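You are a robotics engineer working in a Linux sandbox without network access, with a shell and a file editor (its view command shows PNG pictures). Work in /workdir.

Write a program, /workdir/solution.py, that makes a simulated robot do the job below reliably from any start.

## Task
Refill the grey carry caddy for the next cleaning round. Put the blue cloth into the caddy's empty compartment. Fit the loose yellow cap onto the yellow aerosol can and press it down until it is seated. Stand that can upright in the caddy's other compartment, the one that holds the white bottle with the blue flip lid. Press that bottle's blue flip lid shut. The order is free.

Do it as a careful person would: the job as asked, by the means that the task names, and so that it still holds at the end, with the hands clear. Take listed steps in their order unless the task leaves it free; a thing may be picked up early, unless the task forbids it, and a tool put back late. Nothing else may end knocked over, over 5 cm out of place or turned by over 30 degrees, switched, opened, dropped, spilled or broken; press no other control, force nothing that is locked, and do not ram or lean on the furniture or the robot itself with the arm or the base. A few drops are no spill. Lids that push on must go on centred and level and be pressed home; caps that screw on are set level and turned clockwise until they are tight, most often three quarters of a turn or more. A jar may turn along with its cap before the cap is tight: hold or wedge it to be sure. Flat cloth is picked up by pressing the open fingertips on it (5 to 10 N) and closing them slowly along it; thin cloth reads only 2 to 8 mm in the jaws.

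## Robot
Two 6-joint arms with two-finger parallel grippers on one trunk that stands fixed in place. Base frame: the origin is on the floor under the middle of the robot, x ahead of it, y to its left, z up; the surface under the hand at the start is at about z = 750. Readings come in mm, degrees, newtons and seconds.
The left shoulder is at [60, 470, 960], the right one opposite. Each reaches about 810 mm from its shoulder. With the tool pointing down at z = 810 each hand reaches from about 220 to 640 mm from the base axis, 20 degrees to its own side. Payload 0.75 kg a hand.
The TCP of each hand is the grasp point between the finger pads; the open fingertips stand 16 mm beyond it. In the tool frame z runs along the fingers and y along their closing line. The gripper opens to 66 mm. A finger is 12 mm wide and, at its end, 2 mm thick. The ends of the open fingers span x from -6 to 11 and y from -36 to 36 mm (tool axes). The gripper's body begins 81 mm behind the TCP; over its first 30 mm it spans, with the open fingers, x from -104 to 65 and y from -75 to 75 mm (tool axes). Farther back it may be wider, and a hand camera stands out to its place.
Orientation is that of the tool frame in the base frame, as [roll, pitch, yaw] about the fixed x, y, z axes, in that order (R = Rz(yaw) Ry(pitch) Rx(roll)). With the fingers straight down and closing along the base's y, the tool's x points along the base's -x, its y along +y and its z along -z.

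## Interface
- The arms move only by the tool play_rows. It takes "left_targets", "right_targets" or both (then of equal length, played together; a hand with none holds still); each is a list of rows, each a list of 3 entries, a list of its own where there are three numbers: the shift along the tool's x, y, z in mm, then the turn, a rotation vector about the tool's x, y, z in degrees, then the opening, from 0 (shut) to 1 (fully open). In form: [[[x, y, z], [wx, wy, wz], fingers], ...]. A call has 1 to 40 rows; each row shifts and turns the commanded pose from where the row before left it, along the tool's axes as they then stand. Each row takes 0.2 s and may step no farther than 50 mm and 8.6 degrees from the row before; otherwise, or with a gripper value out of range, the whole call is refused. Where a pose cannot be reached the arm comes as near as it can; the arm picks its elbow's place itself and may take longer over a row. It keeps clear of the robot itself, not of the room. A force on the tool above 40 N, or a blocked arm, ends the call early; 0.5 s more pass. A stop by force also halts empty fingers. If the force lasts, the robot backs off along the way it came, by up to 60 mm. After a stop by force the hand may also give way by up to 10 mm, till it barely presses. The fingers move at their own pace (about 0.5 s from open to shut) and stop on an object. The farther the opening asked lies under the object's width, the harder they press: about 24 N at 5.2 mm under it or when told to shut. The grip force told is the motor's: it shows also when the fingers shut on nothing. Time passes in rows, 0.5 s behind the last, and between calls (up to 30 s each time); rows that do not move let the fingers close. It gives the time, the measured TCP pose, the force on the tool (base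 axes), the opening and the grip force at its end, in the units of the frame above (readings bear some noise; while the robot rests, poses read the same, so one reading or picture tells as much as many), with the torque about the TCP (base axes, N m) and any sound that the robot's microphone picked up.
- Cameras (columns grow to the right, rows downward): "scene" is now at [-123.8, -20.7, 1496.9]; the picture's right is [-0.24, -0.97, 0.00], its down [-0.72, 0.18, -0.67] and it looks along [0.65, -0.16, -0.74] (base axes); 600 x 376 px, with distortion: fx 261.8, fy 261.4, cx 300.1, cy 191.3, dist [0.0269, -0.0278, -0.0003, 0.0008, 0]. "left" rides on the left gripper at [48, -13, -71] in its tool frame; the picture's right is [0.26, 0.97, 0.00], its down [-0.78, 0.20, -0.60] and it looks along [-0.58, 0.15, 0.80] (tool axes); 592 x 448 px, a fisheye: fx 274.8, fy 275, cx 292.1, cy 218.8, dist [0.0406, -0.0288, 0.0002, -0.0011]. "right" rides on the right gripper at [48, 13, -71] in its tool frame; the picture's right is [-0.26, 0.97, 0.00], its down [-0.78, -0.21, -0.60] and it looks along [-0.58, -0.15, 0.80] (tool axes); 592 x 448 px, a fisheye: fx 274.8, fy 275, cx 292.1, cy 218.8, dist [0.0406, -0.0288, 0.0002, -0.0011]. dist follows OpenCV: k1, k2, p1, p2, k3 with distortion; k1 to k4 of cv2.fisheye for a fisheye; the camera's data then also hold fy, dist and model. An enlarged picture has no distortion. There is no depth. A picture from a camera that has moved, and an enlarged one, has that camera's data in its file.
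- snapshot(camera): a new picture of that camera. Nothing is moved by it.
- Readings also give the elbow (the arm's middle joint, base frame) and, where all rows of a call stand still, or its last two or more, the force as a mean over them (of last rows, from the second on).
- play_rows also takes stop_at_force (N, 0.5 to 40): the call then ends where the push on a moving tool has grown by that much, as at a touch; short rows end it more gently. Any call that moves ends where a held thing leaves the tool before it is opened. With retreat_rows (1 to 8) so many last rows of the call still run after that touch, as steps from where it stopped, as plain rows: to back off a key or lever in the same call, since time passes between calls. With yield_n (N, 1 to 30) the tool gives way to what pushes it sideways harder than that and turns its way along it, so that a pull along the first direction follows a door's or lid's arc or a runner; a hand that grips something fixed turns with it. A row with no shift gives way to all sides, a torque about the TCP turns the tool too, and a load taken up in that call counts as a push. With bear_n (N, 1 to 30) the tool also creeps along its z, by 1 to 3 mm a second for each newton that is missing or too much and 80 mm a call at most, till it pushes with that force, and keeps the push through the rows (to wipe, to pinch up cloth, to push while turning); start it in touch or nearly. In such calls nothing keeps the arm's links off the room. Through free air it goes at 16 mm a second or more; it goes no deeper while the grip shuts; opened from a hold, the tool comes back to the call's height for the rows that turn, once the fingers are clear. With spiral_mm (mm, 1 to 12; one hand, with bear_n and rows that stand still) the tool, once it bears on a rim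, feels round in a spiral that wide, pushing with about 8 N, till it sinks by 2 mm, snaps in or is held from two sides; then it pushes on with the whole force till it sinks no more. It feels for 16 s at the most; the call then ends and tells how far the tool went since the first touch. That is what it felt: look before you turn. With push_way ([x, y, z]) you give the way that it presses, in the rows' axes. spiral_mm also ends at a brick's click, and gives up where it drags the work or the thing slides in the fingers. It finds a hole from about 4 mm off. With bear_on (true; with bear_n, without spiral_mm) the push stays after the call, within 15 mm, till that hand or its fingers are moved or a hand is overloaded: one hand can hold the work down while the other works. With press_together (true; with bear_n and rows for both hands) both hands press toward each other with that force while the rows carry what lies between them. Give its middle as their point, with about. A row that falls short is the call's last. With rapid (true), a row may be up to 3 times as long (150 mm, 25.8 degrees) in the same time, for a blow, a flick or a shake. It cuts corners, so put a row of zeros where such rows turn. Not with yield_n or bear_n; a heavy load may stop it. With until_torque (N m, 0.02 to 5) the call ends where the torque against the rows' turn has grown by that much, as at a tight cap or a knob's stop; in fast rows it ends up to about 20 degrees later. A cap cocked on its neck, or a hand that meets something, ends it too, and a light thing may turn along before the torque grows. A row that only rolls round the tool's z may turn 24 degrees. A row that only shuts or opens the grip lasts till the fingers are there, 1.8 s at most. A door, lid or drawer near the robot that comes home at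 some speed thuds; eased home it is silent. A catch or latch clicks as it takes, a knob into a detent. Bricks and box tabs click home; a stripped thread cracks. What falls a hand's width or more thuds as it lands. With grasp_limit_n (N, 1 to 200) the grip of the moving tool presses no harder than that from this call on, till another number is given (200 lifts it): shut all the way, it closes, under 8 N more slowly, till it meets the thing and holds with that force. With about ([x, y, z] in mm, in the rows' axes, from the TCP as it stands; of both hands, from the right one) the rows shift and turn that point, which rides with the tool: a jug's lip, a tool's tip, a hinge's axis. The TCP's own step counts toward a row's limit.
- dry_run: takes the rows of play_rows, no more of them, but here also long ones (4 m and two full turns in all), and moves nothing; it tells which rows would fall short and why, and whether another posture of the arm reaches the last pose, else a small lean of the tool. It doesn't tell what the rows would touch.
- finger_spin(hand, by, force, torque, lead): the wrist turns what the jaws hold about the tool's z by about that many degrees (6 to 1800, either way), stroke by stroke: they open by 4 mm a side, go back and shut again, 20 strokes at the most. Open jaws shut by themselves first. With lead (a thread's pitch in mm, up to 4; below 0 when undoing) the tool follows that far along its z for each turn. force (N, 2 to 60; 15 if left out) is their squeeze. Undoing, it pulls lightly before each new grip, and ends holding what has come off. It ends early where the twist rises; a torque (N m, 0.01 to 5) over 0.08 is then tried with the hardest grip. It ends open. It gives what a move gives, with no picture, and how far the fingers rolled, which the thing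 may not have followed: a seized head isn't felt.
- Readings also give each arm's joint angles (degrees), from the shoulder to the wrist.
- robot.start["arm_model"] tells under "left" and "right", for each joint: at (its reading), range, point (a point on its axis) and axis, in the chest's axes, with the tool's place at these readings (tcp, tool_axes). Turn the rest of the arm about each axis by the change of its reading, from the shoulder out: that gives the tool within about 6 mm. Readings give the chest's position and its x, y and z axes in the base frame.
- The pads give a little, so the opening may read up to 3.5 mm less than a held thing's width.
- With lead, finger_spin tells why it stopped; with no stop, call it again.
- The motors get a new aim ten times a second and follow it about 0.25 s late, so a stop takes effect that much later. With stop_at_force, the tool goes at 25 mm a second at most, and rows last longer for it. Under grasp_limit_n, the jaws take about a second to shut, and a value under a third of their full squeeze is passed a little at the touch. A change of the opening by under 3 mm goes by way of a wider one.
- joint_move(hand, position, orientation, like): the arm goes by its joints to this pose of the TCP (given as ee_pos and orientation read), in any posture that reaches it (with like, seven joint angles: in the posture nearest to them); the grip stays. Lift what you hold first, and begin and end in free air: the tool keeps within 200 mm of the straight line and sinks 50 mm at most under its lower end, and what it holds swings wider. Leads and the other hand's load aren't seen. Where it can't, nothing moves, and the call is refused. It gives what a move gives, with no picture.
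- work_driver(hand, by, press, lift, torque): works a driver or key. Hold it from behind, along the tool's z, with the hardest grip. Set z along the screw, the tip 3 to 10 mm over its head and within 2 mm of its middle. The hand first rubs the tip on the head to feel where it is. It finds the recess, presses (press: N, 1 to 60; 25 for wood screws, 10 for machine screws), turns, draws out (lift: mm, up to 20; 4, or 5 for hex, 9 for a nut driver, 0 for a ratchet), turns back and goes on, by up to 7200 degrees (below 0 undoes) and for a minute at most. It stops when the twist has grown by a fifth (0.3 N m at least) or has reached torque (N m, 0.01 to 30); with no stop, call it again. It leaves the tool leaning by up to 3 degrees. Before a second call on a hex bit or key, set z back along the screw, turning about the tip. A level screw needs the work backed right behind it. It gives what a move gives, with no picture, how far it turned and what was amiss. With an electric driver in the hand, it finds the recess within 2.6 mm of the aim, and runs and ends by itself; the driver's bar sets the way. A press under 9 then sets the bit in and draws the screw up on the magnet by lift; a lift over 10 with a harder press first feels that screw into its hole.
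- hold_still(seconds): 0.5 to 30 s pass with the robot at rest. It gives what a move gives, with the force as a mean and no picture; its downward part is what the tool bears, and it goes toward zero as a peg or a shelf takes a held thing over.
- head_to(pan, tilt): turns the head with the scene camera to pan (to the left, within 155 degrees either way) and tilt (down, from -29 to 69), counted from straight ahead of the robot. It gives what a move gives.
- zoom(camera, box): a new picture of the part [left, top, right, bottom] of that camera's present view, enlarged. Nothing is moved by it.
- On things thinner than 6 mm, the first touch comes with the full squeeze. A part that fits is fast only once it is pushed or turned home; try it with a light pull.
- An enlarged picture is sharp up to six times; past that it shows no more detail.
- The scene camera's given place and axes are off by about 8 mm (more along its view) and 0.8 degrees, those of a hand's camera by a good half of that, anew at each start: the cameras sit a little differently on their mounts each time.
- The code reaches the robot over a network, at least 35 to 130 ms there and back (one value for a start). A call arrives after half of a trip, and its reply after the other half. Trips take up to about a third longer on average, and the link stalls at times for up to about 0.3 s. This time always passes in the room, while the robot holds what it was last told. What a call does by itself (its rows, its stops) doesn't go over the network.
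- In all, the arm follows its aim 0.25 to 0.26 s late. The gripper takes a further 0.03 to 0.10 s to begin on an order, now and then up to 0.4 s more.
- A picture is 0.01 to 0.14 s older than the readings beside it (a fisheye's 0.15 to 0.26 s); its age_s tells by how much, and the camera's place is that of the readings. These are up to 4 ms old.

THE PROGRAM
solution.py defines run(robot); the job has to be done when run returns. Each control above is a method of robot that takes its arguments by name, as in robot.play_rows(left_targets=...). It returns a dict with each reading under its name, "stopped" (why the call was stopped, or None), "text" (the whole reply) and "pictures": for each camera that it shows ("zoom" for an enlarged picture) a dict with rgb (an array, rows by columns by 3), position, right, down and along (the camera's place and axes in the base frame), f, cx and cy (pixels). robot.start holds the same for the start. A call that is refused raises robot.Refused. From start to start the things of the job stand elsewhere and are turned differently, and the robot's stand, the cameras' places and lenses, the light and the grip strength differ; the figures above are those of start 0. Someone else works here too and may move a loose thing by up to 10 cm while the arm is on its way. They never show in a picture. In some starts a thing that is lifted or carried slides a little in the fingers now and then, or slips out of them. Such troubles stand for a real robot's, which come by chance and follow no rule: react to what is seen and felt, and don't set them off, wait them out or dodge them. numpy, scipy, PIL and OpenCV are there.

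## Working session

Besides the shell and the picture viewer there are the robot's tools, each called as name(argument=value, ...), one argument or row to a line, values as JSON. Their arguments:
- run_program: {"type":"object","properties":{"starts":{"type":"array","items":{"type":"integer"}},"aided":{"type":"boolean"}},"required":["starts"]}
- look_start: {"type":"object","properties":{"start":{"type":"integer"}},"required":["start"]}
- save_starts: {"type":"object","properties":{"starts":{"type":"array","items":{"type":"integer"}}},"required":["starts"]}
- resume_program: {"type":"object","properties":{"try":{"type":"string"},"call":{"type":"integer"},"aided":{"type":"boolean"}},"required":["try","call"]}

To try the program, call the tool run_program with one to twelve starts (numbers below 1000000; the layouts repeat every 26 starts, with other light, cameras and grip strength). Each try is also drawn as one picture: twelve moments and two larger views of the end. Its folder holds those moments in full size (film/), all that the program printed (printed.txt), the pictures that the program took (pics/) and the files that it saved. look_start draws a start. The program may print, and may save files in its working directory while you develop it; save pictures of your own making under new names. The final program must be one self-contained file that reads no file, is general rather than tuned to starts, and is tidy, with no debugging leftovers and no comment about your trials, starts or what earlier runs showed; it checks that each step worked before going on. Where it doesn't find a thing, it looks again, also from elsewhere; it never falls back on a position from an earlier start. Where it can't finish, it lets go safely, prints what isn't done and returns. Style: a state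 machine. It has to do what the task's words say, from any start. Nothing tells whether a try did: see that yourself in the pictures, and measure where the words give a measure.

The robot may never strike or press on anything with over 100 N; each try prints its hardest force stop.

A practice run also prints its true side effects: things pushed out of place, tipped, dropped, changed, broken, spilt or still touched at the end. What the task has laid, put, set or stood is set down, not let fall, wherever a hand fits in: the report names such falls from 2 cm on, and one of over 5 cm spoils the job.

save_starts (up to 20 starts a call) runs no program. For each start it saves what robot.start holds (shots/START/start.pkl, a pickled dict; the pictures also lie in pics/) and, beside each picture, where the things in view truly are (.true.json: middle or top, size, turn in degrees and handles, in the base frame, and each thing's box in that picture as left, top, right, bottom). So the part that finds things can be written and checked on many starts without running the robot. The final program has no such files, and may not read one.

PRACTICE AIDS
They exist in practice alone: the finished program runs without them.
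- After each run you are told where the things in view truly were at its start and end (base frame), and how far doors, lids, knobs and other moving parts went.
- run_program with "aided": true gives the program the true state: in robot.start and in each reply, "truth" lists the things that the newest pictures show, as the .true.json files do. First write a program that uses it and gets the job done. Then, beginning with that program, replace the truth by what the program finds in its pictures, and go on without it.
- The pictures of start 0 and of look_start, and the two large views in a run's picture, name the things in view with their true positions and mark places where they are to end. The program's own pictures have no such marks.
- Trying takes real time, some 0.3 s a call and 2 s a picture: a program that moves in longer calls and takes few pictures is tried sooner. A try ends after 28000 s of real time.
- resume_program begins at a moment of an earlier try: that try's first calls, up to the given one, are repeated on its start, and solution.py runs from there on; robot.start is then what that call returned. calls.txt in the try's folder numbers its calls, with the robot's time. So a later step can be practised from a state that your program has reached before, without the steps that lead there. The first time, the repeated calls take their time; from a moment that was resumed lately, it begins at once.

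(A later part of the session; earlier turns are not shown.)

```bash
cd /workdir && cat src/c_models.py src/d_find.py
```

```text
# ---------------------------------------------------------------- the things' shapes (mm)

CAP_RADIUS, CAP_HEIGHT, CAP_FILLET, CAP_TAPER = 28.5, 51.8, 4.3, 0.029
CAN_RADIUS, CAN_HEIGHT, CAP_SEAT = 27.8, 195.4, 164.2
DOME_TOP, DOME_FILLET, RING_RADIUS, RING_TOP, NOZZLE_RADIUS, FOOT_RADIUS = 189.8, 33.5, 16.5, 184.1, 7.9, 28.3
LABEL_LOW, LABEL_HIGH, LABEL_BAND = 3.4, 162.7, 16.0
CADDY_HALF_LENGTH, CADDY_HALF_WIDTH, CADDY_CORNER = 180.0, 129.7, 34.3
RIM_HEIGHT, RIM_BAND, CADDY_FLOOR, WALL_SLOPE, COMPARTMENT_X = 119.0, 6.0, 4.5, 0.138, 58.5
HANDLE_HEIGHT, HANDLE_HALF_LENGTH, DIVIDER_HALF, DIVIDER_SLOPE = 211.4, 99.5, 5.4, 1.25
COLLAR_RADIUS, COLLAR_HEIGHT, COLLAR_TOP = 19.8, 12.8, 209.3
HINGE_X, HINGE_Z, LID_RADIUS, LID_THICKNESS, LID_LOW = 20.0, 2.2, 19.7, 7.9, -1.4
TIP = vec(3.0, -1.2, 16.0)


def finger_edges(gap, side):
    """A fingertip's corners (inner front, inner rear, outer front) and the ways its long edges run."""
    front = TIP + vec(5.04, side * gap / 2, 0)
    return (front, front - vec(10.08, 0, 0), front + vec(0, side * 1.4, 0),
            vec(0.197, side * 0.451, -1), vec(-0.348, side * 0.096, -1))


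def fingers_model(gap):
    """The open fingers as the hand's own camera sees them, in the tool frame."""
    parts = []
    for side in (-1, 1):
        front, rear, outer, front_run, rear_run = finger_edges(gap, side)
        parts += [line(darkness, outer + front_run, outer + 28 * front_run, (1, side, 0), 12),
                  line(darkness, 0.9 * front + 0.1 * rear, 0.1 * front + 0.9 * rear, (0, -side, 1), 10),
                  line(darkness, rear + rear_run, rear + 40 * rear_run, (-1, -side, 0), 12)]
    return lambda eye: parts


def finger_shadows(mount, gap):
    """For each finger, the planes (camera axes) that bound what it hides."""
    shadows = []
    for side in (-1, 1):
        front, rear, outer, front_run, rear_run = finger_edges(gap, side)
        inside = mount.local(front + 10 * (front_run + rear_run))
        edges = [(outer, outer + front_run), (front, rear), (rear, rear + rear_run)]
        normals = unit(np.array([np.cross(*mount.local(edge)) for edge in edges]))
        shadows.append(-normals * np.sign(normals @ inside)[:, None])
    return shadows


def cap_model(eye):
    """The cap, from the middle of its open lower end."""
    middle, half = facing(eye, CAP_RADIUS)
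    wall = CAP_HEIGHT - CAP_FILLET
    return (cylinder_sides(yellowness, eye, CAP_RADIUS, 2, wall - 1, 14, CAP_TAPER)
            + [arc(yellowness, CAP_RADIUS, 0.0, middle, 0.93 * half, (0, -1), 22),
               rounded_edge(yellowness, eye, CAP_RADIUS - CAP_TAPER * wall, CAP_HEIGHT, CAP_FILLET, 48)])


def can_body(eye):
    """The can's sides and foot, from the middle of its foot."""
    return (cylinder_sides(contrast, eye, CAN_RADIUS, LABEL_LOW, LABEL_HIGH - LABEL_BAND, 18)
            + [rounded_edge(contrast, eye, FOOT_RADIUS, 3.0, 1.5, 36, (-np.pi / 2, -0.05))])


def can_model(eye):
    """The bare can, with its label's yellow upper end, its dome, ring and nozzle."""
    middle, half = facing(eye, CAN_RADIUS)
    return (can_body(eye) + cylinder_sides(yellowness, eye, CAN_RADIUS, LABEL_HIGH - LABEL_BAND + 2, LABEL_HIGH - 2, 4)
            + [arc(yellowness, CAN_RADIUS, LABEL_HIGH, middle, 0.85 * half, (0, 1), 26),
               rounded_edge(contrast, eye, CAN_RADIUS, DOME_TOP, DOME_FILLET, 48, (0.1, 0.8)),
               rounded_edge(brightness, eye, RING_RADIUS, RING_TOP, 0.5, 32, (-1.2, 0.8)),
               rounded_edge(brightness, eye, NOZZLE_RADIUS, CAN_HEIGHT, 1.5, 20)])


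def seated_cap_model(eye):
    """The cap where it sits on the can; its lower edge shows only as a seam."""
    *sides, (_, *seam), top = placed(Pose(UP * CAP_SEAT), cap_model, eye)
    return sides + [(contrast, *seam), top]


def capped_can_model(eye):
    return can_body(eye) + seated_cap_model(eye)


def divider_height(y):
    return HANDLE_HEIGHT - DIVIDER_SLOPE * np.maximum(np.abs(y) - HANDLE_HALF_LENGTH, 0.0)


def caddy_model(eye):
    """The caddy, from the middle of its foot, its length along y: the light bands of its rim and divider."""
    parts = []
    for sx in (-1, 1):
        for sy in (-1, 1):
            for inset, fade in ((RIM_BAND, -1), (0.0, 1)):
                x, y, radius = CADDY_HALF_WIDTH - inset, CADDY_HALF_LENGTH - inset, CADDY_CORNER - inset
                corner = vec(sx * (x - radius), sy * (y - radius), RIM_HEIGHT)
                colour = brightness if fade < 0 else contrast
                _, points, along, outward = arc(colour, radius, 0, np.arctan2(sy, sx), 0.6, (fade, 0), 4)
                parts += [line(colour, (sx * x, sy * 7, RIM_HEIGHT), (sx * x, corner[1], RIM_HEIGHT), (sx * fade, 0, 0), 12),
                          line(colour, (sx * 18, sy * y, RIM_HEIGHT), (corner[0], sy * y, RIM_HEIGHT), (0, sy * fade, 0), 9),
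                          (colour, points + corner, along, outward)]
    parts = [unhidden(eye, part) for part in parts]
    near = np.sign(eye[0]) or 1.0
    for sy in (-1, 1):
        top = [vec(0, sy * y, divider_height(y)) for y in
               (5, HANDLE_HALF_LENGTH - 18, HANDLE_HALF_LENGTH + 12, CADDY_HALF_LENGTH - 14)]
        for sx in (-1, 1):
            colour, side = brightness if sx == near else contrast, vec(sx * DIVIDER_HALF, 0, 0)
            parts += [line(colour, top[0] + side, top[1] + side, side, 9),
                      line(colour, top[2] + side, top[3] + side, side, 9)]
    return parts


def unhidden(eye, part):
    """The part without those of its points that the caddy's divider hides."""
    share = eye[0] / (eye[0] - part[1][:, 0] + 1e-6)
    crossing = eye + share[:, None] * (part[1] - eye)
    return thinned(part, (share < 0) | (share > 1) | (crossing[:, 2] > divider_height(crossing[:, 1]) + 10))


def thinned(part, keep):
    return (part[0], *(np.broadcast_to(column, part[1].shape)[keep] for column in part[1:]))


def plain_cylinder(colour, eye, radius, height, count):
    """Outer contour of a short cylinder that stands on z = 0."""
    middle, half = facing(eye, radius)
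    near_z, far_z = (0.0, height) if eye[2] > height / 2 else (height, 0.0)
    parts = cylinder_sides(colour, eye, radius, 0.15 * height, 0.85 * height, 3)
    parts.append(arc(colour, radius, far_z, middle + np.pi, np.pi - half - 0.1, (1, 0.01 * (far_z - near_z)), count))
    if half > 0.3:
        parts.append(arc(colour, radius, near_z, middle, half - 0.1, (1, 0.01 * (near_z - far_z)), count * 2 // 3))
    return parts


def placed(pose, shape, eye):
    """The parts of `shape` when its frame lies at `pose` in the model's frame."""
    return [(colour, pose.place(points), along @ pose.R.T, outward @ pose.R.T)
            for colour, points, along, outward in shape(pose.local(eye))]


def lid_pose(angle):
    """The flip lid's frame (middle of its lower edge) in the collar's frame."""
    return Pose(vec(HINGE_X, 0, HINGE_Z), turn(LEFT * angle)) @ Pose(vec(-HINGE_X, 0, LID_LOW))


def flip_top_model(angle):
    """The bottle's blue collar with its lid open by this angle, from the middle of its top; the hinge is toward +x."""
    discs = [(Pose(-UP * COLLAR_HEIGHT), COLLAR_RADIUS, COLLAR_HEIGHT), (lid_pose(angle), LID_RADIUS, LID_THICKNESS)]

    def model(eye):
        parts = []
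        for (pose, radius, height), (other, other_radius, other_height) in (discs, discs[::-1]):
            for part in placed(pose, lambda e: plain_cylinder(blueness, e, radius, height, 24), eye):
                rays = other.local(part[1][:, None] + unit(part[1] - eye)[:, None] * np.arange(-60, 60, 1.5)[:, None])
                parts.append(thinned(part, cylinder_distance(rays, other_radius, other_height).min(axis=1) > 1.0))
        return parts
    return model


def cylinder_distance(points, radius, height):
    """How far the points lie from a cylinder that stands on z = 0 (below 0 inside it)."""
    radial = np.hypot(points[..., 0], points[..., 1]) - radius
    axial = np.abs(points[..., 2] - height / 2) - height / 2
    return np.hypot(np.maximum(radial, 0), np.maximum(axial, 0)) + np.minimum(np.maximum(radial, axial), 0)


# ---------------------------------------------------------------- finding the things

LEVEL = (25, 25, 4, 0.7, 0.7, 0.01)
LEANING = (25, 25, 12, 3.5, 3.5, 0.01)
COARSE = (9, 7, 5, 4, 3, 2)


class Shape:
    """A thing's outline model, the cylinder that holds it, and the support at which a fit counts as found."""

    def __init__(self, name, model, radius, low, high, support):
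        self.name, self.model, self.radius, self.low, self.high, self.support = name, model, radius, low, high, support

    def extent(self, pose, margin=0.0):
        rim = np.array([heading(a) for a in range(0, 360, 20)]) * (self.radius + margin)
        return pose.place(np.concatenate([rim + UP * self.low, rim + UP * self.high, [UP * (self.high + min(margin, 12))]]))

    def shown_by(self, fit):
        return fit.support >= self.support and fit.visible >= 0.3

    def obstacle(self, pose):
        return lambda points: cylinder_distance(pose.local(points) - UP * self.low, self.radius, self.high - self.low)


CAP = Shape("cap", cap_model, CAP_RADIUS, 0, CAP_HEIGHT, 0.55)
CAN = Shape("can", can_model, CAN_RADIUS, 0, CAN_HEIGHT, 0.48)
CAPPED_CAN = Shape("capped can", capped_can_model, CAP_RADIUS, 0, CAP_SEAT + CAP_HEIGHT, 0.55)
SEATED_CAP = Shape("seated cap", seated_cap_model, CAP_RADIUS, CAP_SEAT, CAP_SEAT + CAP_HEIGHT, 0.55)
CADDY = Shape("caddy", caddy_model, 215, 90, 150, 0.5)


def flip_top(angle):
    return Shape("bottle's flip top", flip_top_model(angle), 45, -COLLAR_HEIGHT, 45, 0.55)


def candidates(view, model, middle, radius, count, step=4.0, width=3.0, tile=40.0):
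    """The likeliest poses of the model within `radius` of `middle`, at that height and turned like it."""
    places, scores = [], []
    tile = min(tile, radius)
    for centre in level_grid(radius - tile, 2 * tile):
        shifts = level_grid(tile, step)
        places.append(middle.p + centre + shifts)
        scores.append(outline_scores(view, model, middle.shifted(centre), shifts, width))
    places, scores = np.concatenate(places), np.concatenate(scores)
    return [Pose(places[i], middle.R) for i in peaks(scores, places, count, 10.0)]


def ranked_fits(view, model, guesses, spread):
    """The distinct fits that grow from these guesses, the best first."""
    fits = sorted((refine([view], model, guess, spread, COARSE) for guess in guesses), key=lambda fit: -fit.support)
    return [fit for i, fit in enumerate(fits) if all(norm(fit.pose.p - better.pose.p) > 6 for better in fits[:i])]


def polished(view, model, guess, spread):
    """The best of the fits that start at the guess and a little to its sides, nearer and farther."""
    across, _, along = view.pose.R.T
    ray = unit(guess.p - view.pose.p)
    depth = min(3.0 * spread[2], 0.02 * norm(guess.p - view.pose.p))
    shifts = [ray * depth * d + 4.0 * (across * a + np.cross(along, across) * b)
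              for d in (0, -1, 1) for a, b in ((0, 0), (1, 0), (-1, 0), (0, 1), (0, -1))]
    return max((refine([view], model, guess.shifted(shift), spread, prior=guess) for shift in shifts),
               key=lambda fit: fit.support * min(fit.visible, 0.6))


def measure(camera, shape, guess, spread):
    """Fits the thing in a close picture of where it is thought to be."""
    return polished(camera.close(shape.extent(guess, 14)), shape.model, guess, spread)


def find(camera, shape, middle, radius, spread):
    """The thing's pose within about `radius` of `middle`, or None."""
    wide = camera.close(shape.extent(middle, radius))
    for rough in ranked_fits(wide, shape.model, candidates(wide, shape.model, middle, radius, 8), spread)[:2]:
        if rough.support > 0.6 * shape.support:
            fit = measure(camera, shape, rough.pose, spread)
            if shape.shown_by(fit):
                return fit.pose
    return None


def level_map(view, middle, yaw, half_x, half_y, step):
    """The picture laid out on the level plane through `middle`: points, colours, and which are in view."""
    x, y = np.meshgrid(np.arange(-half_x, half_x + 1, step), np.arange(-half_y, half_y + 1, step), indexing="ij")
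    points = middle + x[..., None] * heading(yaw) + y[..., None] * heading(yaw + 90)
    return (points,) + view.sample(points)


def caddy_candidates(view, middle, radius, count):
    """Poses at which straight edges run where the caddy's four rims and its handle would be."""
    step, found = 3.0, []
    nx, ny = int(round((CADDY_HALF_WIDTH - 3) / step)), int(round((CADDY_HALF_LENGTH - 3) / step))
    for yaw in np.arange(-45.0, 45.1, 2.5):
        layers = []
        for height in (RIM_HEIGHT, HANDLE_HEIGHT):
            points, rgb, seen = level_map(view, middle + UP * height, yaw, radius + 135, radius + 186, step)
            layers.append((brightness(rgb), seen))

        def lines(layer, axis, length, band):
            image, seen = layers[layer]
            smooth = cv2.blur(image, (7, 1) if axis == 0 else (1, 7))
            sides = np.stack([np.roll(smooth, band, axis), np.roll(smooth, -band, axis)])
            edge = np.clip((smooth - sides.min(axis=0)) / 0.12, 0, 1) * seen * np.roll(seen, band, axis)
            edge *= np.clip((smooth - sides.mean(axis=0)) / 0.06, 0, 1)
            size = int(length / step) | 1
            return cv2.blur(edge.astype(np.float32), (size, 1) if axis == 0 else (1, size), borderType=cv2.BORDER_CONSTANT)

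        long_side, short_side, handle = lines(0, 0, 290, 2), lines(0, 1, 190, 2), lines(1, 0, 180, 3)
        parts = [np.roll(long_side, s * nx, 0) for s in (-1, 1)] + [np.roll(short_side, s * ny, 1) for s in (-1, 1)]
        parts = [cv2.dilate(part, np.ones((3, 3), np.uint8)) + 0.3 * part for part in parts + [handle]]
        score = np.prod(np.array(parts) + 0.15, axis=0)[nx:-nx, ny:-ny]
        best = np.unravel_index(np.argmax(score), score.shape)
        place = points[nx:-nx, ny:-ny][best] - UP * HANDLE_HEIGHT
        found.append((float(score[best]), Pose(place, turn(UP * yaw))))
    return [pose for _, pose in sorted(found, key=lambda item: -item[0])[:count]]


def cloth_patch(view, middle, half_x, half_y):
    """The points of the largest patch of cloth on the level plane through `middle`."""
    points, rgb, seen = level_map(view, middle, 0.0, half_x, half_y, 3.0)
    mask = cv2.morphologyEx((is_cloth(rgb) & seen).astype(np.uint8), cv2.MORPH_OPEN, np.ones((3, 3), np.uint8))
    count, labels, stats, _ = cv2.connectedComponentsWithStats(mask)
    if count < 2:
        return points[:0, 0]
    return points[labels == 1 + np.argmax(stats[1:, cv2.CC_STAT_AREA])]
```

```bash
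cd /workdir && cat src/e_robot.py src/f_plan.py
```

```text
# ---------------------------------------------------------------- the robot

class Setback(Exception):
    """A step did not work out."""


class Link:
    """The robot, with its newest readings."""

    def __init__(self, robot):
        self.robot, self.state = robot, robot.start

    def call(self, name, **arguments):
        try:
            reply = getattr(self.robot, name)(**arguments)
        except self.robot.Refused as refusal:
            raise Setback(f"{name} was refused: {refusal}") from refusal
        if "left_ee_pos" in reply:
            self.state = reply
        return reply


class Camera:
    """Takes whole and enlarged pictures; subclasses tell where the camera truly is."""

    def __init__(self, link, name):
        picture = link.state["pictures"][name]
        self.link, self.name, self.lens, self.cast = link, name, Lens(picture), colour_cast(picture)

    def whole(self):
        picture = self.link.call("snapshot", camera=self.name)["pictures"][self.name]
        self.cast = colour_cast(picture)
        return self.view(picture)

    def close(self, points):
        """An enlarged picture that holds these points, as far as they are in sight."""
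        uv, size = self.lens.project(self.pose().local(points)), self.lens.size
        low, high = np.clip(uv.min(axis=0), 0, size), np.clip(uv.max(axis=0), 0, size)
        if np.all(high - low > 0.6 * size):
            return self.whole()
        half = np.minimum(np.maximum(high - low, size / 6), size) / 2
        middle = np.clip((low + high) / 2, half, size - half)
        box = [int(v) for v in np.concatenate([middle - half, middle + half])]
        return self.view(self.link.call("zoom", camera=self.name, box=box)["pictures"]["zoom"])


class SceneCamera(Camera):
    """The head's camera; `screen` holds the points of a thing that may stand in front of what is looked for."""

    def __init__(self, link):
        super().__init__(link, "scene")
        self.read, self.correction = camera_pose(link.state["pictures"]["scene"]), Pose(vec(0, 0, 0))
        self.screen = None

    def pose(self):
        return self.correction @ self.read

    def view(self, picture):
        self.read = camera_pose(picture)
        blind = [] if self.screen is None else [shadow(self.pose().local(self.screen))]
        return View(picture, self.cast, self.pose(), blind)

    def level_by(self, thing):
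        """Corrects the camera's pose by a large thing that truly stands on the table; gives its corrected pose."""
        fix = Pose((*thing.p[:2], TABLE_Z), turn_onto(thing.axis, UP)) @ Pose(-thing.p)
        self.correction = fix @ self.correction
        return fix @ thing


class HandCamera(Camera):
    """A hand's camera; `load` holds the points (tool frame) of a held thing that hides what lies behind it."""

    def __init__(self, link, arm):
        super().__init__(link, arm.side)
        self.arm, self.tool, self.load, self.trust = arm, arm.read, None, 0.0
        self.told_mount = self.mount = arm.read.inverse() @ camera_pose(link.state["pictures"][arm.side])

    def pose(self):
        return self.arm.pose @ self.mount

    def view(self, picture):
        self.tool = self.arm.believed(camera_pose(picture) @ self.told_mount.inverse())
        blind = finger_shadows(self.mount, self.arm.gap)
        if self.load is not None:
            blind.append(shadow(self.mount.local(self.load)))
        return View(picture, self.cast, self.tool @ self.mount, blind)

    def calibrate(self):
        """Finds where the camera sits on the hand from the look of the open fingers, unless that is well known."""
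        if self.trust > 0.75:
            return
        model, origin = fingers_model(self.arm.gap), Pose(vec(0, 0, 0))
        tips = [TIP + vec(x, y, z) for x in (-20, 18) for y in (-48, 48) for z in (-8, 0)]
        views = [self.whole(), self.close(self.arm.pose.place(tips))]
        for view in views:
            view.pose, view.blind = self.told_mount, []
        shifts = np.concatenate([level_grid(14, 1) + UP * z for z in range(-16, 17, 2)])
        guess = origin.shifted(shifts[np.argmax(outline_scores(views[0], model, origin, shifts, 1.0))])
        fit = refine(views, model, guess, (6, 6, 6, 0.4, 0.4, 0.4), (3, 2, 1, 1, 0.6), origin)
        if fit.support > max(self.trust, 0.4):
            self.mount, self.trust = fit.pose.inverse() @ self.told_mount, fit.support


class Arm:
    """One arm. Its `pose` is the read one, turned by the lean that its camera has shown the readings to miss.

    Each joint trails its command by a `sag` and by a `slack`, which friction keeps within a band."""

    BAND = vec(0.25, 1.6, 0.75, 0.2, 0.3, 0.3)

    def __init__(self, link, side):
        self.link, self.side = link, side
        model = link.robot.start["arm_model"][side]
        shoulder, elbow, wrist = (vec(*model["point"][joint]) for joint in (1, 3, 5))
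        self.shoulder = shoulder + link.state["chest position"]
        self.upper, self.fore, self.hand = norm(elbow - shoulder), norm(wrist - elbow), norm(model["tcp"] - wrist)
        self.lean, self.opening = np.eye(3), 1.0
        self.command, self.sag, self.slack = self.read, np.zeros(6), np.zeros(6)
        self.camera = HandCamera(link, self)

    @property
    def read(self):
        state = self.link.state
        return Pose(state[self.side + "_ee_pos"],
                    Rotation.from_euler("xyz", state[self.side + "_orientation"], degrees=True).as_matrix())

    @property
    def pose(self):
        return self.believed(self.read)

    @property
    def tip(self):
        return self.pose.place(TIP)

    @property
    def gap(self):
        return float(self.link.state[self.side + "_finger_gap"])

    @property
    def force(self):
        return vec(*self.link.state[self.side + "_contact_force"])

    def believed(self, read):
        return Pose(read.p, self.lean @ read.R)

    def unleaned(self, pose):
        return Pose(pose.p, self.lean.T @ pose.R)

    def level_by(self, thing):
        """Corrects the lean by a thing that was just seen and truly stands upright; gives its corrected pose."""
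        about, fix = self.camera.tool.p, turn_onto(thing.axis, UP)
        self.lean = fix @ self.lean
        return Pose(about + fix @ (thing.p - about), fix @ thing.R)

    def joints(self, pose):
        """Pan, upper arm's dip, elbow's fold, forearm's roll, wrist's bend and hand's roll at this pose."""
        reach = pose.p - pose.axis * self.hand - self.shoulder
        cosine = (reach @ reach - self.upper ** 2 - self.fore ** 2) / (2 * self.upper * self.fore)
        fold = np.arccos(np.clip(cosine, -1, 1))
        dip = -np.arctan2(reach[2], norm(reach[:2])) - np.arctan2(self.fore * np.sin(fold), self.upper + self.fore * np.cos(fold))
        pan, dip, fold = azimuth_of(reach), np.degrees(dip), np.degrees(fold)
        m = (turn(UP * pan) @ turn(LEFT * (dip + fold))).T @ pose.R @ turn(LEFT * -90)
        wrist = np.arctan2([m[1, 0], np.hypot(m[0, 1], m[0, 2]), m[0, 1]], [-m[2, 0], m[0, 0], m[0, 2]])
        return np.concatenate([[pan, dip, fold], np.degrees(wrist)])

    def links(self, joints):
        """The elbow's and the wrist's places and the tool's pose at these joint angles."""
        pan, dip, fold, roll, bend, spin = joints
        upper = turn(UP * pan) @ turn(LEFT * dip)
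        fore = upper @ turn(LEFT * fold)
        axes = fore @ turn(AHEAD * roll) @ turn(LEFT * bend) @ turn(AHEAD * spin) @ turn(LEFT * 90)
        elbow = self.shoulder + upper[:, 0] * self.upper
        wrist = elbow + fore[:, 0] * self.fore
        return elbow, wrist, Pose(wrist + axes[:, 2] * self.hand, axes)

    def play(self, rows, **options):
        reply = self.link.call("play_rows", **{self.side + "_targets": rows}, **options)
        if reply["stopped"] or "bear_n" in options:
            self.rebase()
        return reply

    def rebase(self):
        self.command, self.sag, self.slack = self.read, np.zeros(6), np.zeros(6)

    def drive(self, commands, rest=1, **options):
        """Plays the commanded poses, one a row where the limits of a row allow it."""
        rows = []
        for command in commands:
            for pose in between(self.command, command, 48.0, 8.3):
                step = self.command.inverse() @ pose
                rows.append([step.p.tolist(), turn_vector(step.R).tolist(), self.opening])
                self.command = pose
        rows += [[[0, 0, 0], [0, 0, 0], self.opening]] * rest
        for first in range(0, len(rows), 40):
            reply = self.play(rows[first:first + 40], **options)
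            if reply["stopped"]:
                break
        return reply

    def lead(self, targets, step, **options):
        """Leads the hand along straight lines through the targets, with the command ahead by the joints' lag."""
        pose, commands = self.read, []
        angles = self.joints(pose)
        for target in targets:
            path = between(pose, self.unleaned(target), step, min(6.5, step / 3.5))
            for pose in path:
                change = wrap(self.joints(pose) - angles)
                angles = angles + change
                self.slack = np.where(np.abs(change) * len(path) > 0.04, np.sign(change) * self.BAND / 2, self.slack)
                commands.append(self.links(angles + self.sag + self.slack)[2])
        return self.drive(commands, **options)

    def move(self, *targets, step=30.0):
        """Moves through free air."""
        reply = self.lead(targets, step)
        if reply["stopped"]:
            raise Setback(f"the {self.side} arm was stopped: {reply['stopped']}")
        if norm(targets[-1].p - self.pose.p) > 25:
            self.rebase()
            raise Setback(f"the {self.side} arm fell short of its aim")
        self.sag = wrap(self.joints(self.command) - self.joints(self.read)) - self.slack

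    def swing(self, target):
        """Travels far, turning each joint evenly, and never lower than where it begins or ends."""
        start, end = self.joints(self.read), self.joints(self.unleaned(target))
        shares = np.linspace(0, 1, 2 + int(np.abs(end - start).max() / 25))[1:-1]
        via = [self.believed(self.links(start + (end - start) * share)[2]) for share in shares]
        lowest = min(self.pose.p[2], target.p[2])
        self.move(*[pose.shifted(UP * max(lowest - pose.p[2], 0)) for pose in via], target)

    def settle(self, target, tolerance=1.0, step=12.0, tries=4):
        """Moves until the readings are at the target."""
        for _ in range(tries):
            if norm(target.p - self.pose.p) < tolerance and norm(turn_vector(target.R @ self.pose.R.T)) < 0.6 * tolerance:
                return
            self.move(target, step=step)

    def set_fingers(self, opening, steps=1, **options):
        values = np.linspace(self.opening, opening, steps + 1)[1:]
        self.opening = float(opening)
        return self.play([[[0, 0, 0], [0, 0, 0], float(v)] for v in values], **options)


def between(start, end, step, turn_step):
    """Evenly spaced poses that lead from start to end."""
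    shift, rotation = end.p - start.p, turn_vector(end.R @ start.R.T)
    count = int(np.ceil(max(norm(shift) / step, norm(rotation) / turn_step, 1.0)))
    return [Pose(start.p + shift * share, turn(rotation * share) @ start.R) for share in np.arange(1, count + 1) / count]


def hand_at(place, axes, point=TIP):
    """The tool pose with these axes that has this point of the tool frame at the place."""
    return Pose(place - axes @ point, axes)


def carrying(held, place, axes):
    """The tool pose, with about these axes, that stands the held thing upright at the place."""
    return hand_at(place, turn_onto(axes @ held.axis, UP) @ axes, held.p)


# ---------------------------------------------------------------- choosing how to hold the hand

HAND_BOXES = [((-27, 22), (-75, 75), (-113, -81)), ((22, 66), (-26, 0), (-100, -60)),
              ((-104, -27), (-22, 22), (-158, -104)), ((-30, 36), (-28, 28), (-235, -113))]
STAND_EDGE, STAND_TOP, COLUMN_RADIUS = 175.0, 835.0, 70.0


def hand_points(arm, gap):
    """Points on the hand's body, cameras and fingers, in the tool frame."""
    points = []
    for box in HAND_BOXES:
        ticks = [np.linspace(low, high, 2 + (high - low) // 20) for low, high in box]
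        points.append(np.stack(np.meshgrid(*ticks), axis=-1).reshape(-1, 3) * (1, 1 if arm.side == "left" else -1, 1))
    for side in (-1, 1):
        front, rear, outer, front_run, rear_run = finger_edges(gap, side)
        runs = np.arange(0, 91, 10)[:, None]
        points += [outer + runs * front_run, rear + runs * rear_run, rear + runs * front_run * (-1, 1, 1)]
    return np.concatenate(points)


def caddy_obstacle(caddy):
    def distance(points):
        x, y, z = np.moveaxis(caddy.local(points), -1, 0)
        corner = CADDY_CORNER - RIM_BAND / 2 - WALL_SLOPE * (RIM_HEIGHT - np.clip(z, 0, RIM_HEIGHT))
        a, b = np.abs(x) - CADDY_HALF_WIDTH + CADDY_CORNER, np.abs(y) - CADDY_HALF_LENGTH + CADDY_CORNER
        ring = np.hypot(np.maximum(a, 0), np.maximum(b, 0)) + np.minimum(np.maximum(a, b), 0) - corner
        walls = np.hypot(ring, np.maximum(z - RIM_HEIGHT, 0)) - RIM_BAND / 2
        over = np.maximum(z - divider_height(y), 0) * np.where(np.abs(y) > HANDLE_HALF_LENGTH, 0.65, 1.0)
        divider = np.linalg.norm([x, over, np.maximum(np.abs(y) - CADDY_HALF_LENGTH, 0)], axis=0) - DIVIDER_HALF
        return np.minimum(walls, divider)
    return distance


def robot_obstacle(arm):
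    """The robot's own stand and the column of this arm."""
    def distance(points):
        stand = np.hypot(np.maximum(points[:, 0] - STAND_EDGE, 0), np.maximum(points[:, 2] - STAND_TOP, 0))
        return np.minimum(stand, cylinder_distance(points - arm.shoulder * (1, 1, 0), COLUMN_RADIUS, arm.shoulder[2] + 60))
    return distance


def comfort(arm, pose):
    """By how many degrees the pose keeps the arm from its limits and from a straight elbow or wrist."""
    read = arm.unleaned(pose)
    _, dip, fold, roll, bend, spin = arm.joints(read)
    out = norm((read.p - read.axis * arm.hand - arm.shoulder)[:2])
    return min(-12 - dip, fold - 24, 150 - fold, 120 - abs(roll), bend - 12, 120 - bend, 165 - abs(spin), (out - 110) / 3)


def merit(arm, route, body, obstacles):
    """How much room (mm) the body has along the route and how easy that is for the arm; below 0 it won't do."""
    poses = route[:1] + [pose for a, b in zip(route, route[1:]) for pose in between(a, b, 25.0, 12.0)]
    ease = min(comfort(arm, pose) for pose in poses)
    if ease < 0:
        return ease - 100
    points = np.concatenate([pose.place(body) for pose in poses])
    room = min(float(obstacle(points).min()) for obstacle in obstacles + [robot_obstacle(arm)])
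    return room - 3 if room < 3 else min(room, 30) + 0.25 * min(room, 60) + min(ease, 15)


def choose(options, rate, cost):
    """The option whose merit, less its cost, is greatest."""
    rated = [(rate(*option), option) for option in options]
    usable = [(value - cost(*option), option) for value, option in rated if value >= 0]
    if not usable:
        raise Setback("there is no room for the hand")
    return max(usable)[1]
```

```bash
cd /workdir && cat src/g_job.py src/z_dev.py exp4.py
```

```text
# ---------------------------------------------------------------- the job

PARK = {"left": Pose((280, 500, 1130), tool_axes(0)), "right": Pose((250, -500, 1150), tool_axes(0))}
CLEAR_Z = {"left": 1005.0, "right": 1030.0}
GRIP = TIP - UP * 7
CAP_GRIP_Z, CAN_GRIP_Z = 31.0, 146.0
HELD = (6, 6, 8, 4, 4, 4)
NEAR = (10, 10, 6, 1.5, 1.5, 0.01)


def heard(reply, *sounds):
    return any(sound in line for line in reply["text"].splitlines() if line.startswith("heard") for sound in sounds)


def raised(arm, pose):
    """The pose, lifted until the fingertips clear everything on the table."""
    return pose.shifted(UP * max(CLEAR_Z[arm.side] - pose.place(TIP)[2], 0.0))


def radial(arm, place):
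    return azimuth_of(place - arm.shoulder)


def sight_line(arm, point):
    """Points (tool frame) between the hand's camera and this point."""
    return np.linspace(arm.camera.mount.p, point, 12)


def grasp_pose(thing, height, axes, stand_off=0.0):
    return hand_at(thing.p + UP * height - axes[:, 2] * stand_off, axes, GRIP)


def grasp_route(arm, thing, height, axes):
    hover = grasp_pose(thing, height, axes, 115)
    return [raised(arm, hover), hover, grasp_pose(thing, height, axes)]


def press(arm, aim, depth, force, sounds=(), stride=2.5):
    """Leads the hand down past `aim` until it pushes with the force or a sound is heard; tells which happened."""
    base = arm.force[2]
    for travel in np.arange(stride, depth + stride / 2, stride):
        reply = arm.lead([aim.shifted(-UP * travel)], 5.0)
        if heard(reply, *sounds):
            return "sound"
        if reply["stopped"] or arm.force[2] - base > force:
            return "force"
    return None


class Job:
    def __init__(self, robot):
        self.link = Link(robot)
        self.scene, self.left, self.right = SceneCamera(self.link), Arm(self.link, "left"), Arm(self.link, "right")
        self.caddy = self.can = self.cap = self.top = self.cloth = self.held = None

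    def park(self, arm):
        if norm(arm.pose.p - PARK[arm.side].p) > 25:
            if arm.tip[2] < CLEAR_Z[arm.side] - 10:
                arm.move(raised(arm, arm.pose))
            arm.swing(PARK[arm.side])

    def prepare(self):
        for arm in (self.right, self.left):
            self.park(arm)
        self.link.call("head_to", pan=0, tilt=52)

    def find_caddy(self):
        whole = self.scene.whole()
        guesses = caddy_candidates(whole, vec(400, -50, TABLE_Z), 200, 6)
        for rough in ranked_fits(whole, caddy_model, guesses, (25, 25, 8, 0.7, 0.7, 4))[:3]:
            fit = measure(self.scene, CADDY, rough.pose, (25, 25, 12, 1, 1, 4))
            if CADDY.shown_by(fit):
                self.caddy = self.scene.level_by(fit.pose)
                return
        raise Setback("the caddy was not found")

    def find_on_table(self, shape, behind=None):
        self.scene.screen = behind
        pose = find(self.scene, shape, Pose((370, 230, TABLE_Z)), 240, LEVEL)
        self.scene.screen = None
        return pose and Pose((*pose.p[:2], TABLE_Z))

    def take(self, arm, shape, thing, height, axes):
        """Closes in on a standing thing by the hand's camera and grips it; gives its pose in the tool frame."""
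        arm.swing(grasp_route(arm, thing, height, axes)[0])
        arm.camera.calibrate()
        for stand_off, radius, leeway in ((115, 130, 40), (62 if height > 100 else 42, 40, 14), (0, 20, 8)):
            seen = find(arm.camera, shape, thing, radius, LEANING if radius > 100 else NEAR)
            if seen is None:
                raise Setback(f"the {shape.name} is not where it was seen")
            seen = arm.level_by(seen)
            if norm((seen.p - thing.p)[:2]) > leeway:
                raise Setback(f"the {shape.name} is now {norm(seen.p - thing.p):.0f} mm from where it was seen")
            thing = seen
            arm.settle(grasp_pose(thing, height, axes, stand_off), 3.0 if stand_off > 100 else 1.2, 15.0 if stand_off else 9.0)
        fit = measure(arm.camera, shape, thing, NEAR)
        if not shape.shown_by(fit) or norm((fit.pose.p - thing.p)[:2]) > 6:
            raise Setback(f"the {shape.name} is not between the fingers")
        thing = fit.pose
        arm.settle(grasp_pose(thing, height, axes), 2.0)
        arm.set_fingers(0.8, 2)
        arm.set_fingers(0.0)
        if abs(arm.gap - 55.5) > 3.5:
            raise Setback(f"the fingers missed the {shape.name}")
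        return thing

    def weigh_up(self, arm, shape):
        """Measures anew how the thing sits in the fingers."""
        arm.camera.load = None
        fit = measure(arm.camera, shape, arm.pose @ self.held, HELD)
        if not shape.shown_by(fit):
            raise Setback(f"the {shape.name} has shifted in the fingers")
        self.held = arm.camera.tool.inverse() @ fit.pose
        arm.camera.load = shape.extent(self.held, 1.0)

    def let_go(self, arm, stand_off):
        arm.lead([arm.pose], 10.0)
        arm.set_fingers(0.75)
        arm.set_fingers(1.0, 3)
        self.held = arm.camera.load = None
        arm.move(arm.pose.shifted(-arm.pose.axis * stand_off), step=12.0)

    def pick_cap(self):
        arm, cap = self.left, self.cap
        obstacles = [CAN.obstacle(self.can), caddy_obstacle(self.caddy)]
        body = np.concatenate([hand_points(arm, 66), sight_line(arm, GRIP)])

        def rate(azimuth, tilt):
            route = grasp_route(arm, cap, CAP_GRIP_Z, tool_axes(azimuth, tilt))
            return merit(arm, route + [route[-1].shifted(UP * 235)], body, obstacles)

        ahead = radial(arm, cap.p)
        azimuth, self.tilt = choose([(ahead + a, t) for a in range(-150, 151, 10) for t in (8, 16, 24, 32)], rate,
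                                    lambda a, t: 0.04 * abs(a - ahead) + 0.7 * t)
        self.cap = self.take(arm, CAP, cap, CAP_GRIP_Z, tool_axes(azimuth, self.tilt))
        self.held = arm.pose.inverse() @ self.cap
        arm.move(arm.pose.shifted(UP * 235), step=20.0)
        self.weigh_up(arm, CAP)

    def fit_cap(self):
        arm, can = self.left, self.can

        def route(azimuth):
            axes = carrying(self.held, can.p, tool_axes(azimuth, self.tilt)).R
            beside = hand_at(can.p + UP * LABEL_HIGH, axes, vec(4, -70, 112))
            return [beside.shifted(UP * max(225 - ((beside @ self.held).p - can.p)[2], 0))] + [
                carrying(self.held, can.p + UP * z, axes) for z in (210, CAP_SEAT)]

        ahead = radial(arm, can.p)
        azimuth, = choose([(ahead + a,) for a in range(-90, 91, 10)],
                          lambda a: merit(arm, [arm.pose] + route(a), hand_points(arm, 56), []), lambda a: 0.08 * abs(a - ahead))
        arm.move(route(azimuth)[0], step=22.0)
        self.weigh_up(arm, CAP)
        seen = find(arm.camera, CAN, can, 120, LEANING)
        if seen is None:
            raise Setback("the can is not where it was seen")
        can = arm.level_by(seen)
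        axes = route(azimuth)[0].R
        for z, leeway in ((210, 10), (182, 5)):
            arm.settle(carrying(self.held, can.p + UP * z, axes), 1.5)
            self.weigh_up(arm, CAP)
            fit = measure(arm.camera, CAN, can, (10, 10, 2.5, 1.0, 1.0, 0.01))
            if not CAN.shown_by(fit) or norm(fit.pose.place(UP * CAP_SEAT) - can.place(UP * CAP_SEAT)) > leeway:
                raise Setback("the can is not under the cap")
            can = arm.level_by(fit.pose)
        aim = carrying(self.held, can.p + UP * (CAP_SEAT + 11), axes)
        arm.settle(aim, 1.0)
        felt = press(arm, aim, 30, 17, ["snap", "click"])
        print("pressed", felt, (arm.pose @ self.held).p - can.p)
        if felt == "sound":
            press(arm, arm.pose, 7.5, 5)
        self.let_go(arm, 50)

    def can_route(self, held, azimuth, tilt, along):
        """The tool poses that bring the held can over the caddy's end and down into its far compartment."""
        axes, lift = tool_axes(self.caddy.yaw + azimuth, tilt), RIM_HEIGHT + 26
        return [carrying(held, self.caddy.place((COMPARTMENT_X, y, z)), axes)
                for y, z in ((CADDY_HALF_LENGTH + 50, lift), (along, lift), (along, CADDY_FLOOR))]

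    def plan_can(self, held, tilt):
        arm = self.left
        body = np.concatenate([hand_points(arm, 66), CAPPED_CAN.extent(held)])

        def rate(azimuth, along):
            route = self.can_route(held, azimuth, tilt, along)
            away = route[-1].shifted(-route[-1].axis * 70)
            return min(merit(arm, route, body, [caddy_obstacle(self.caddy)]),
                       merit(arm, [route[-1], away], hand_points(arm, 66), [caddy_obstacle(self.caddy)]))
        return max((rate(azimuth, along), azimuth, along) for azimuth in range(-110, -49, 5) for along in (95, 110))

    def pick_can(self):
        arm, can = self.left, self.can
        body = hand_points(arm, 66)

        def held_with(tilt):
            return grasp_pose(can, CAN_GRIP_Z, tool_axes(0, tilt)).inverse() @ can

        plans = {tilt: self.plan_can(held_with(tilt), tilt) for tilt in (35, 42, 49, 56)}

        def rate(azimuth, tilt):
            value, *plan = plans[tilt]
            route = grasp_route(arm, can, CAN_GRIP_Z, tool_axes(azimuth, tilt))
            route += [route[-1].shifted(UP * (RIM_HEIGHT + 26)), self.can_route(held_with(tilt), plan[0], tilt, plan[1])[0]]
            own = merit(arm, route, body, [caddy_obstacle(self.caddy)])
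            return own + 2 * value if min(own, value) >= 0 else -1

        azimuth, self.tilt = choose([(a, t) for a in range(-170, 61, 10) for t in plans], rate,
                                    lambda a, t: 0.04 * abs(a + 70) + 0.3 * t)
        print("can plan", azimuth, self.tilt, plans)
        self.can = self.take(arm, CAPPED_CAN, can, CAN_GRIP_Z, tool_axes(azimuth, self.tilt))
        self.held = arm.pose.inverse() @ self.can
        arm.move(arm.pose.shifted(UP * (RIM_HEIGHT + 26)), step=14.0)
        self.weigh_up(arm, CAPPED_CAN)

    def stand_can(self):
        arm = self.left
        _, azimuth, along = self.plan_can(self.held, self.tilt)
        arm.move(self.can_route(self.held, azimuth, self.tilt, along)[0], step=18.0)
        self.weigh_up(arm, CAPPED_CAN)
        expected = arm.pose @ self.held
        seen = find(self.scene, CAPPED_CAN, expected, 35, (20, 20, 10, 3, 3, 0.01))
        if seen is None:
            raise Setback("the held can was not seen by the caddy")
        arm.lean = turn_onto(expected.axis, seen.axis) @ arm.lean
        offset = (arm.pose @ self.held).p - seen.p
        print("offset", offset, "tilt", turn_vector(turn_onto(expected.axis, seen.axis)))
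        _, over, down = (pose.shifted(offset) for pose in self.can_route(self.held, azimuth, self.tilt, along))
        arm.settle(over, 2.5)
        fit = measure(self.scene, SEATED_CAP, (arm.pose @ self.held).shifted(-offset), (20, 20, 4, 1, 1, 0.01))
        print("over", self.caddy.local(fit.pose.p), fit.support)
        arm.move(down.shifted(UP * 60), step=12.0)
        arm.settle(down.shifted(UP * 16), 2.0)
        self.weigh_up(arm, CAPPED_CAN)
        felt = press(arm, down.shifted(UP * 16), 32, 7)
        print("stood", felt, arm.pose.p - down.p)
        self.let_go(arm, 75)

    def find_top(self):
        """The bottle's collar and the angle of its lid."""
        middle = Pose(self.caddy.place((COMPARTMENT_X, -70, COLLAR_TOP)), self.caddy.R)
        wide = self.scene.close(flip_top(0).extent(middle, 90))
        guess = max((ranked_fits(wide, flip_top_model(a), candidates(wide, flip_top_model(a), middle, 90, 3), LEVEL)[0]
                     for a in (0, 120)), key=lambda fit: fit.support).pose
        return self.read_lid(self.scene, guess, (25, 25, 4, 0.7, 0.7, 12))

    def read_lid(self, camera, guess, spread):
        view = camera.close(flip_top(0).extent(guess, 8))
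        fits = {angle: refine([view], flip_top_model(angle), guess, spread, COARSE + (1.5, 1)) for angle in LID_ANGLES}
        angle = max(fits, key=lambda a: fits[a].support)
        print("lid", {a: round(f.support, 2) for a, f in fits.items()})
        if not flip_top(angle).shown_by(fits[angle]):
            raise Setback("the bottle's flip top was not found")
        return fits[angle].pose, angle

    def shut_lid(self):
        arm, top = self.right, self.top

        def route(top, azimuth, tilt):
            return [hand_at(top.place((x, 0, z)), tool_axes(azimuth, min(tilt, t))) for x, z, t in LID_PATH]

        azimuth, tilt = choose([(top.yaw + a, t) for a in range(-30, 41, 10) for t in (10, 16, 22, 28)],
                               lambda a, t: merit(arm, route(top, a, t), hand_points(arm, 0), [caddy_obstacle(self.caddy)]),
                               lambda a, t: 0.1 * abs(a - top.yaw) + 0.5 * t)
        print("lid plan", azimuth, tilt)
        axes = tool_axes(azimuth, max(tilt, 16))
        arm.swing(hand_at(top.p + UP * 85 - heading(azimuth) * 45, axes))
        arm.camera.calibrate()
        for back, up, radius in ((22, 58, 50), (None, None, 16)):
            seen = find(arm.camera, flip_top(self.lid_angle), top, radius, (25, 25, 12, 3, 3, 8))
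            if seen is None:
                raise Setback("the bottle's flip top is not where it was seen")
            top = arm.level_by(seen)
            if back:
                arm.settle(hand_at(top.p + UP * up - heading(azimuth) * back, axes), 2.5)
        arm.set_fingers(0.0)
        above, behind, *sweep, on_lid = route(top, azimuth, tilt)
        arm.move(arm.pose.shifted(UP * 4), above, step=20.0)
        arm.settle(behind, 2.0)
        for pose in sweep + [on_lid]:
            arm.lead([pose], 5.0)
            self.scene.close(flip_top(0).extent(self.top, 30)); print(top.local(arm.tip))
        felt = press(arm, on_lid, 35, 22, ["snap", "click"])
        print("lid pressed", felt, top.local(arm.tip))
        self.scene.close(flip_top(0).extent(self.top, 30))
        arm.move(on_lid.shifted(UP * 45), step=12.0)
        arm.set_fingers(1.0)


LID_ANGLES = (0, 8, 20, 40, 60, 80, 100, 120, 140)
LID_PATH = [(66, 58, 90), (66, 26, 90), (34, 32, 90), (14, 31, 90), (0, 24, 16), (-8, 16, 10)]


# ---- development hooks
import pickle as _pk, traceback as _tb
_LOG = []
np.set_printoptions(suppress=True, linewidth=200, precision=1)
_call = Link.call
_OUT = open('log.txt', 'w')
_print = print
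def print(*a):
    _print(*a, file=_OUT); _OUT.flush()
def _logged_call(self, name, **a):
    r = _call(self, name, **a)
    self.n = getattr(self, 'n', 0) + 1
    if 'truth' in r: self.truth = r['truth']
    if name == 'play_rows':
        h = 'left' if 'left_targets' in a else 'right'
        known = ('time', 'left_', 'right_', 'chest', 'head', 'left j', 'right j')
        extra = [l for l in r['text'].split('\n') if not l.startswith(known)]
        print('   #%d %.0fs %s%d' % (self.n, r['time'], h[0], len(a[h + '_targets'])), r[h + '_ee_pos'], np.round(r[h + '_orientation']).astype(int), 'F', np.round(r[h + '_contact_force']).astype(int), 'g', r[h + '_finger_gap'], {k: v for k, v in a.items() if 'targets' not in k} or '', ('!! ' + str(extra)) if extra else '')
    return r
Link.call = _logged_call
def _keep(views, model, f, pose, tag):
    name = getattr(model, '__qualname__', '?').split('.')[0].replace('_model', '')
    print('      fit%d %s %s' % (len(_LOG), tag, name), f.pose.p, 'tilt', turn_vector(f.pose.R), 'sup %.2f vis %.2f' % (f.support, f.visible), 'moved', f.pose.p - pose.p)
    ims = []
    for v in views:
        if not hasattr(v, '_saved'):
            v._saved = dict(rgb=np.clip(v.rgb, 0, 255).astype(np.uint8), lens=dict(v.lens.__dict__), blind=v.blind)
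        eye = f.pose.local(v.pose.p); o = Outline(eye, model(eye)); off, st, seen, px = find_edges(v, f.pose, o, 1.5)
        ims.append(dict(view=v._saved, pose=(v.pose.p, v.pose.R), uv=v.project(f.pose.place(o.points)).astype(np.float32), ok=(np.abs(off) < np.maximum(.7, 1.6 * px)) & (st > .096), seen=seen))
    _LOG.append(dict(name=name, views=ims, start=(pose.p, pose.R), fit=(f.pose.p, f.pose.R), support=f.support, visible=f.visible))
_polished, _ranked, _refine = polished, ranked_fits, refine
def polished(view, model, guess, spread):
    f = _polished(view, model, guess, spread); _keep([view], model, f, guess, 'close'); return f
def ranked_fits(view, model, guesses, spread):
    fs = _ranked(view, model, guesses, spread)
    if fs: _keep([view], model, fs[0], fs[0].pose, 'wide')
    return fs
def refine(views, model, pose, *a, **k):
    f = _refine(views, model, pose, *a, **k)
    if len(views) > 1: _keep(views, model, f, pose, 'calib')
    return f
_choose = choose
def choose(options, rate, cost):
    o = _choose(options, rate, cost); print('   chose', np.array(o), 'merit %.1f' % rate(*o)); return o
_run = run
def run(robot):
    try:
        _run(robot)
    except Exception:
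        print(_tb.format_exc()); _print(_tb.format_exc()[-600:])
    finally:
        _pk.dump(_LOG, open('fits.pkl', 'wb'))

def run(robot):
    J = Job(robot)
    J.prepare(); J.find_caddy()
    J.top, J.lid_angle = J.find_top()
    J.shut_lid(); J.park(J.right); J.find_top()
    J.can = J.find_on_table(CAN); J.cap = J.find_on_table(CAP, CAN.extent(J.can, 1))
    print('can', J.can.p, 'cap', J.cap.p)
    J.pick_cap(); J.fit_cap(); J.park(J.left)
    J.can = J.find_on_table(CAPPED_CAN)
    J.pick_can(); J.stand_can(); J.park(J.left)
    find(J.scene, SEATED_CAP, Pose(J.caddy.place((58, 100, 4))), 40, LEVEL)
```

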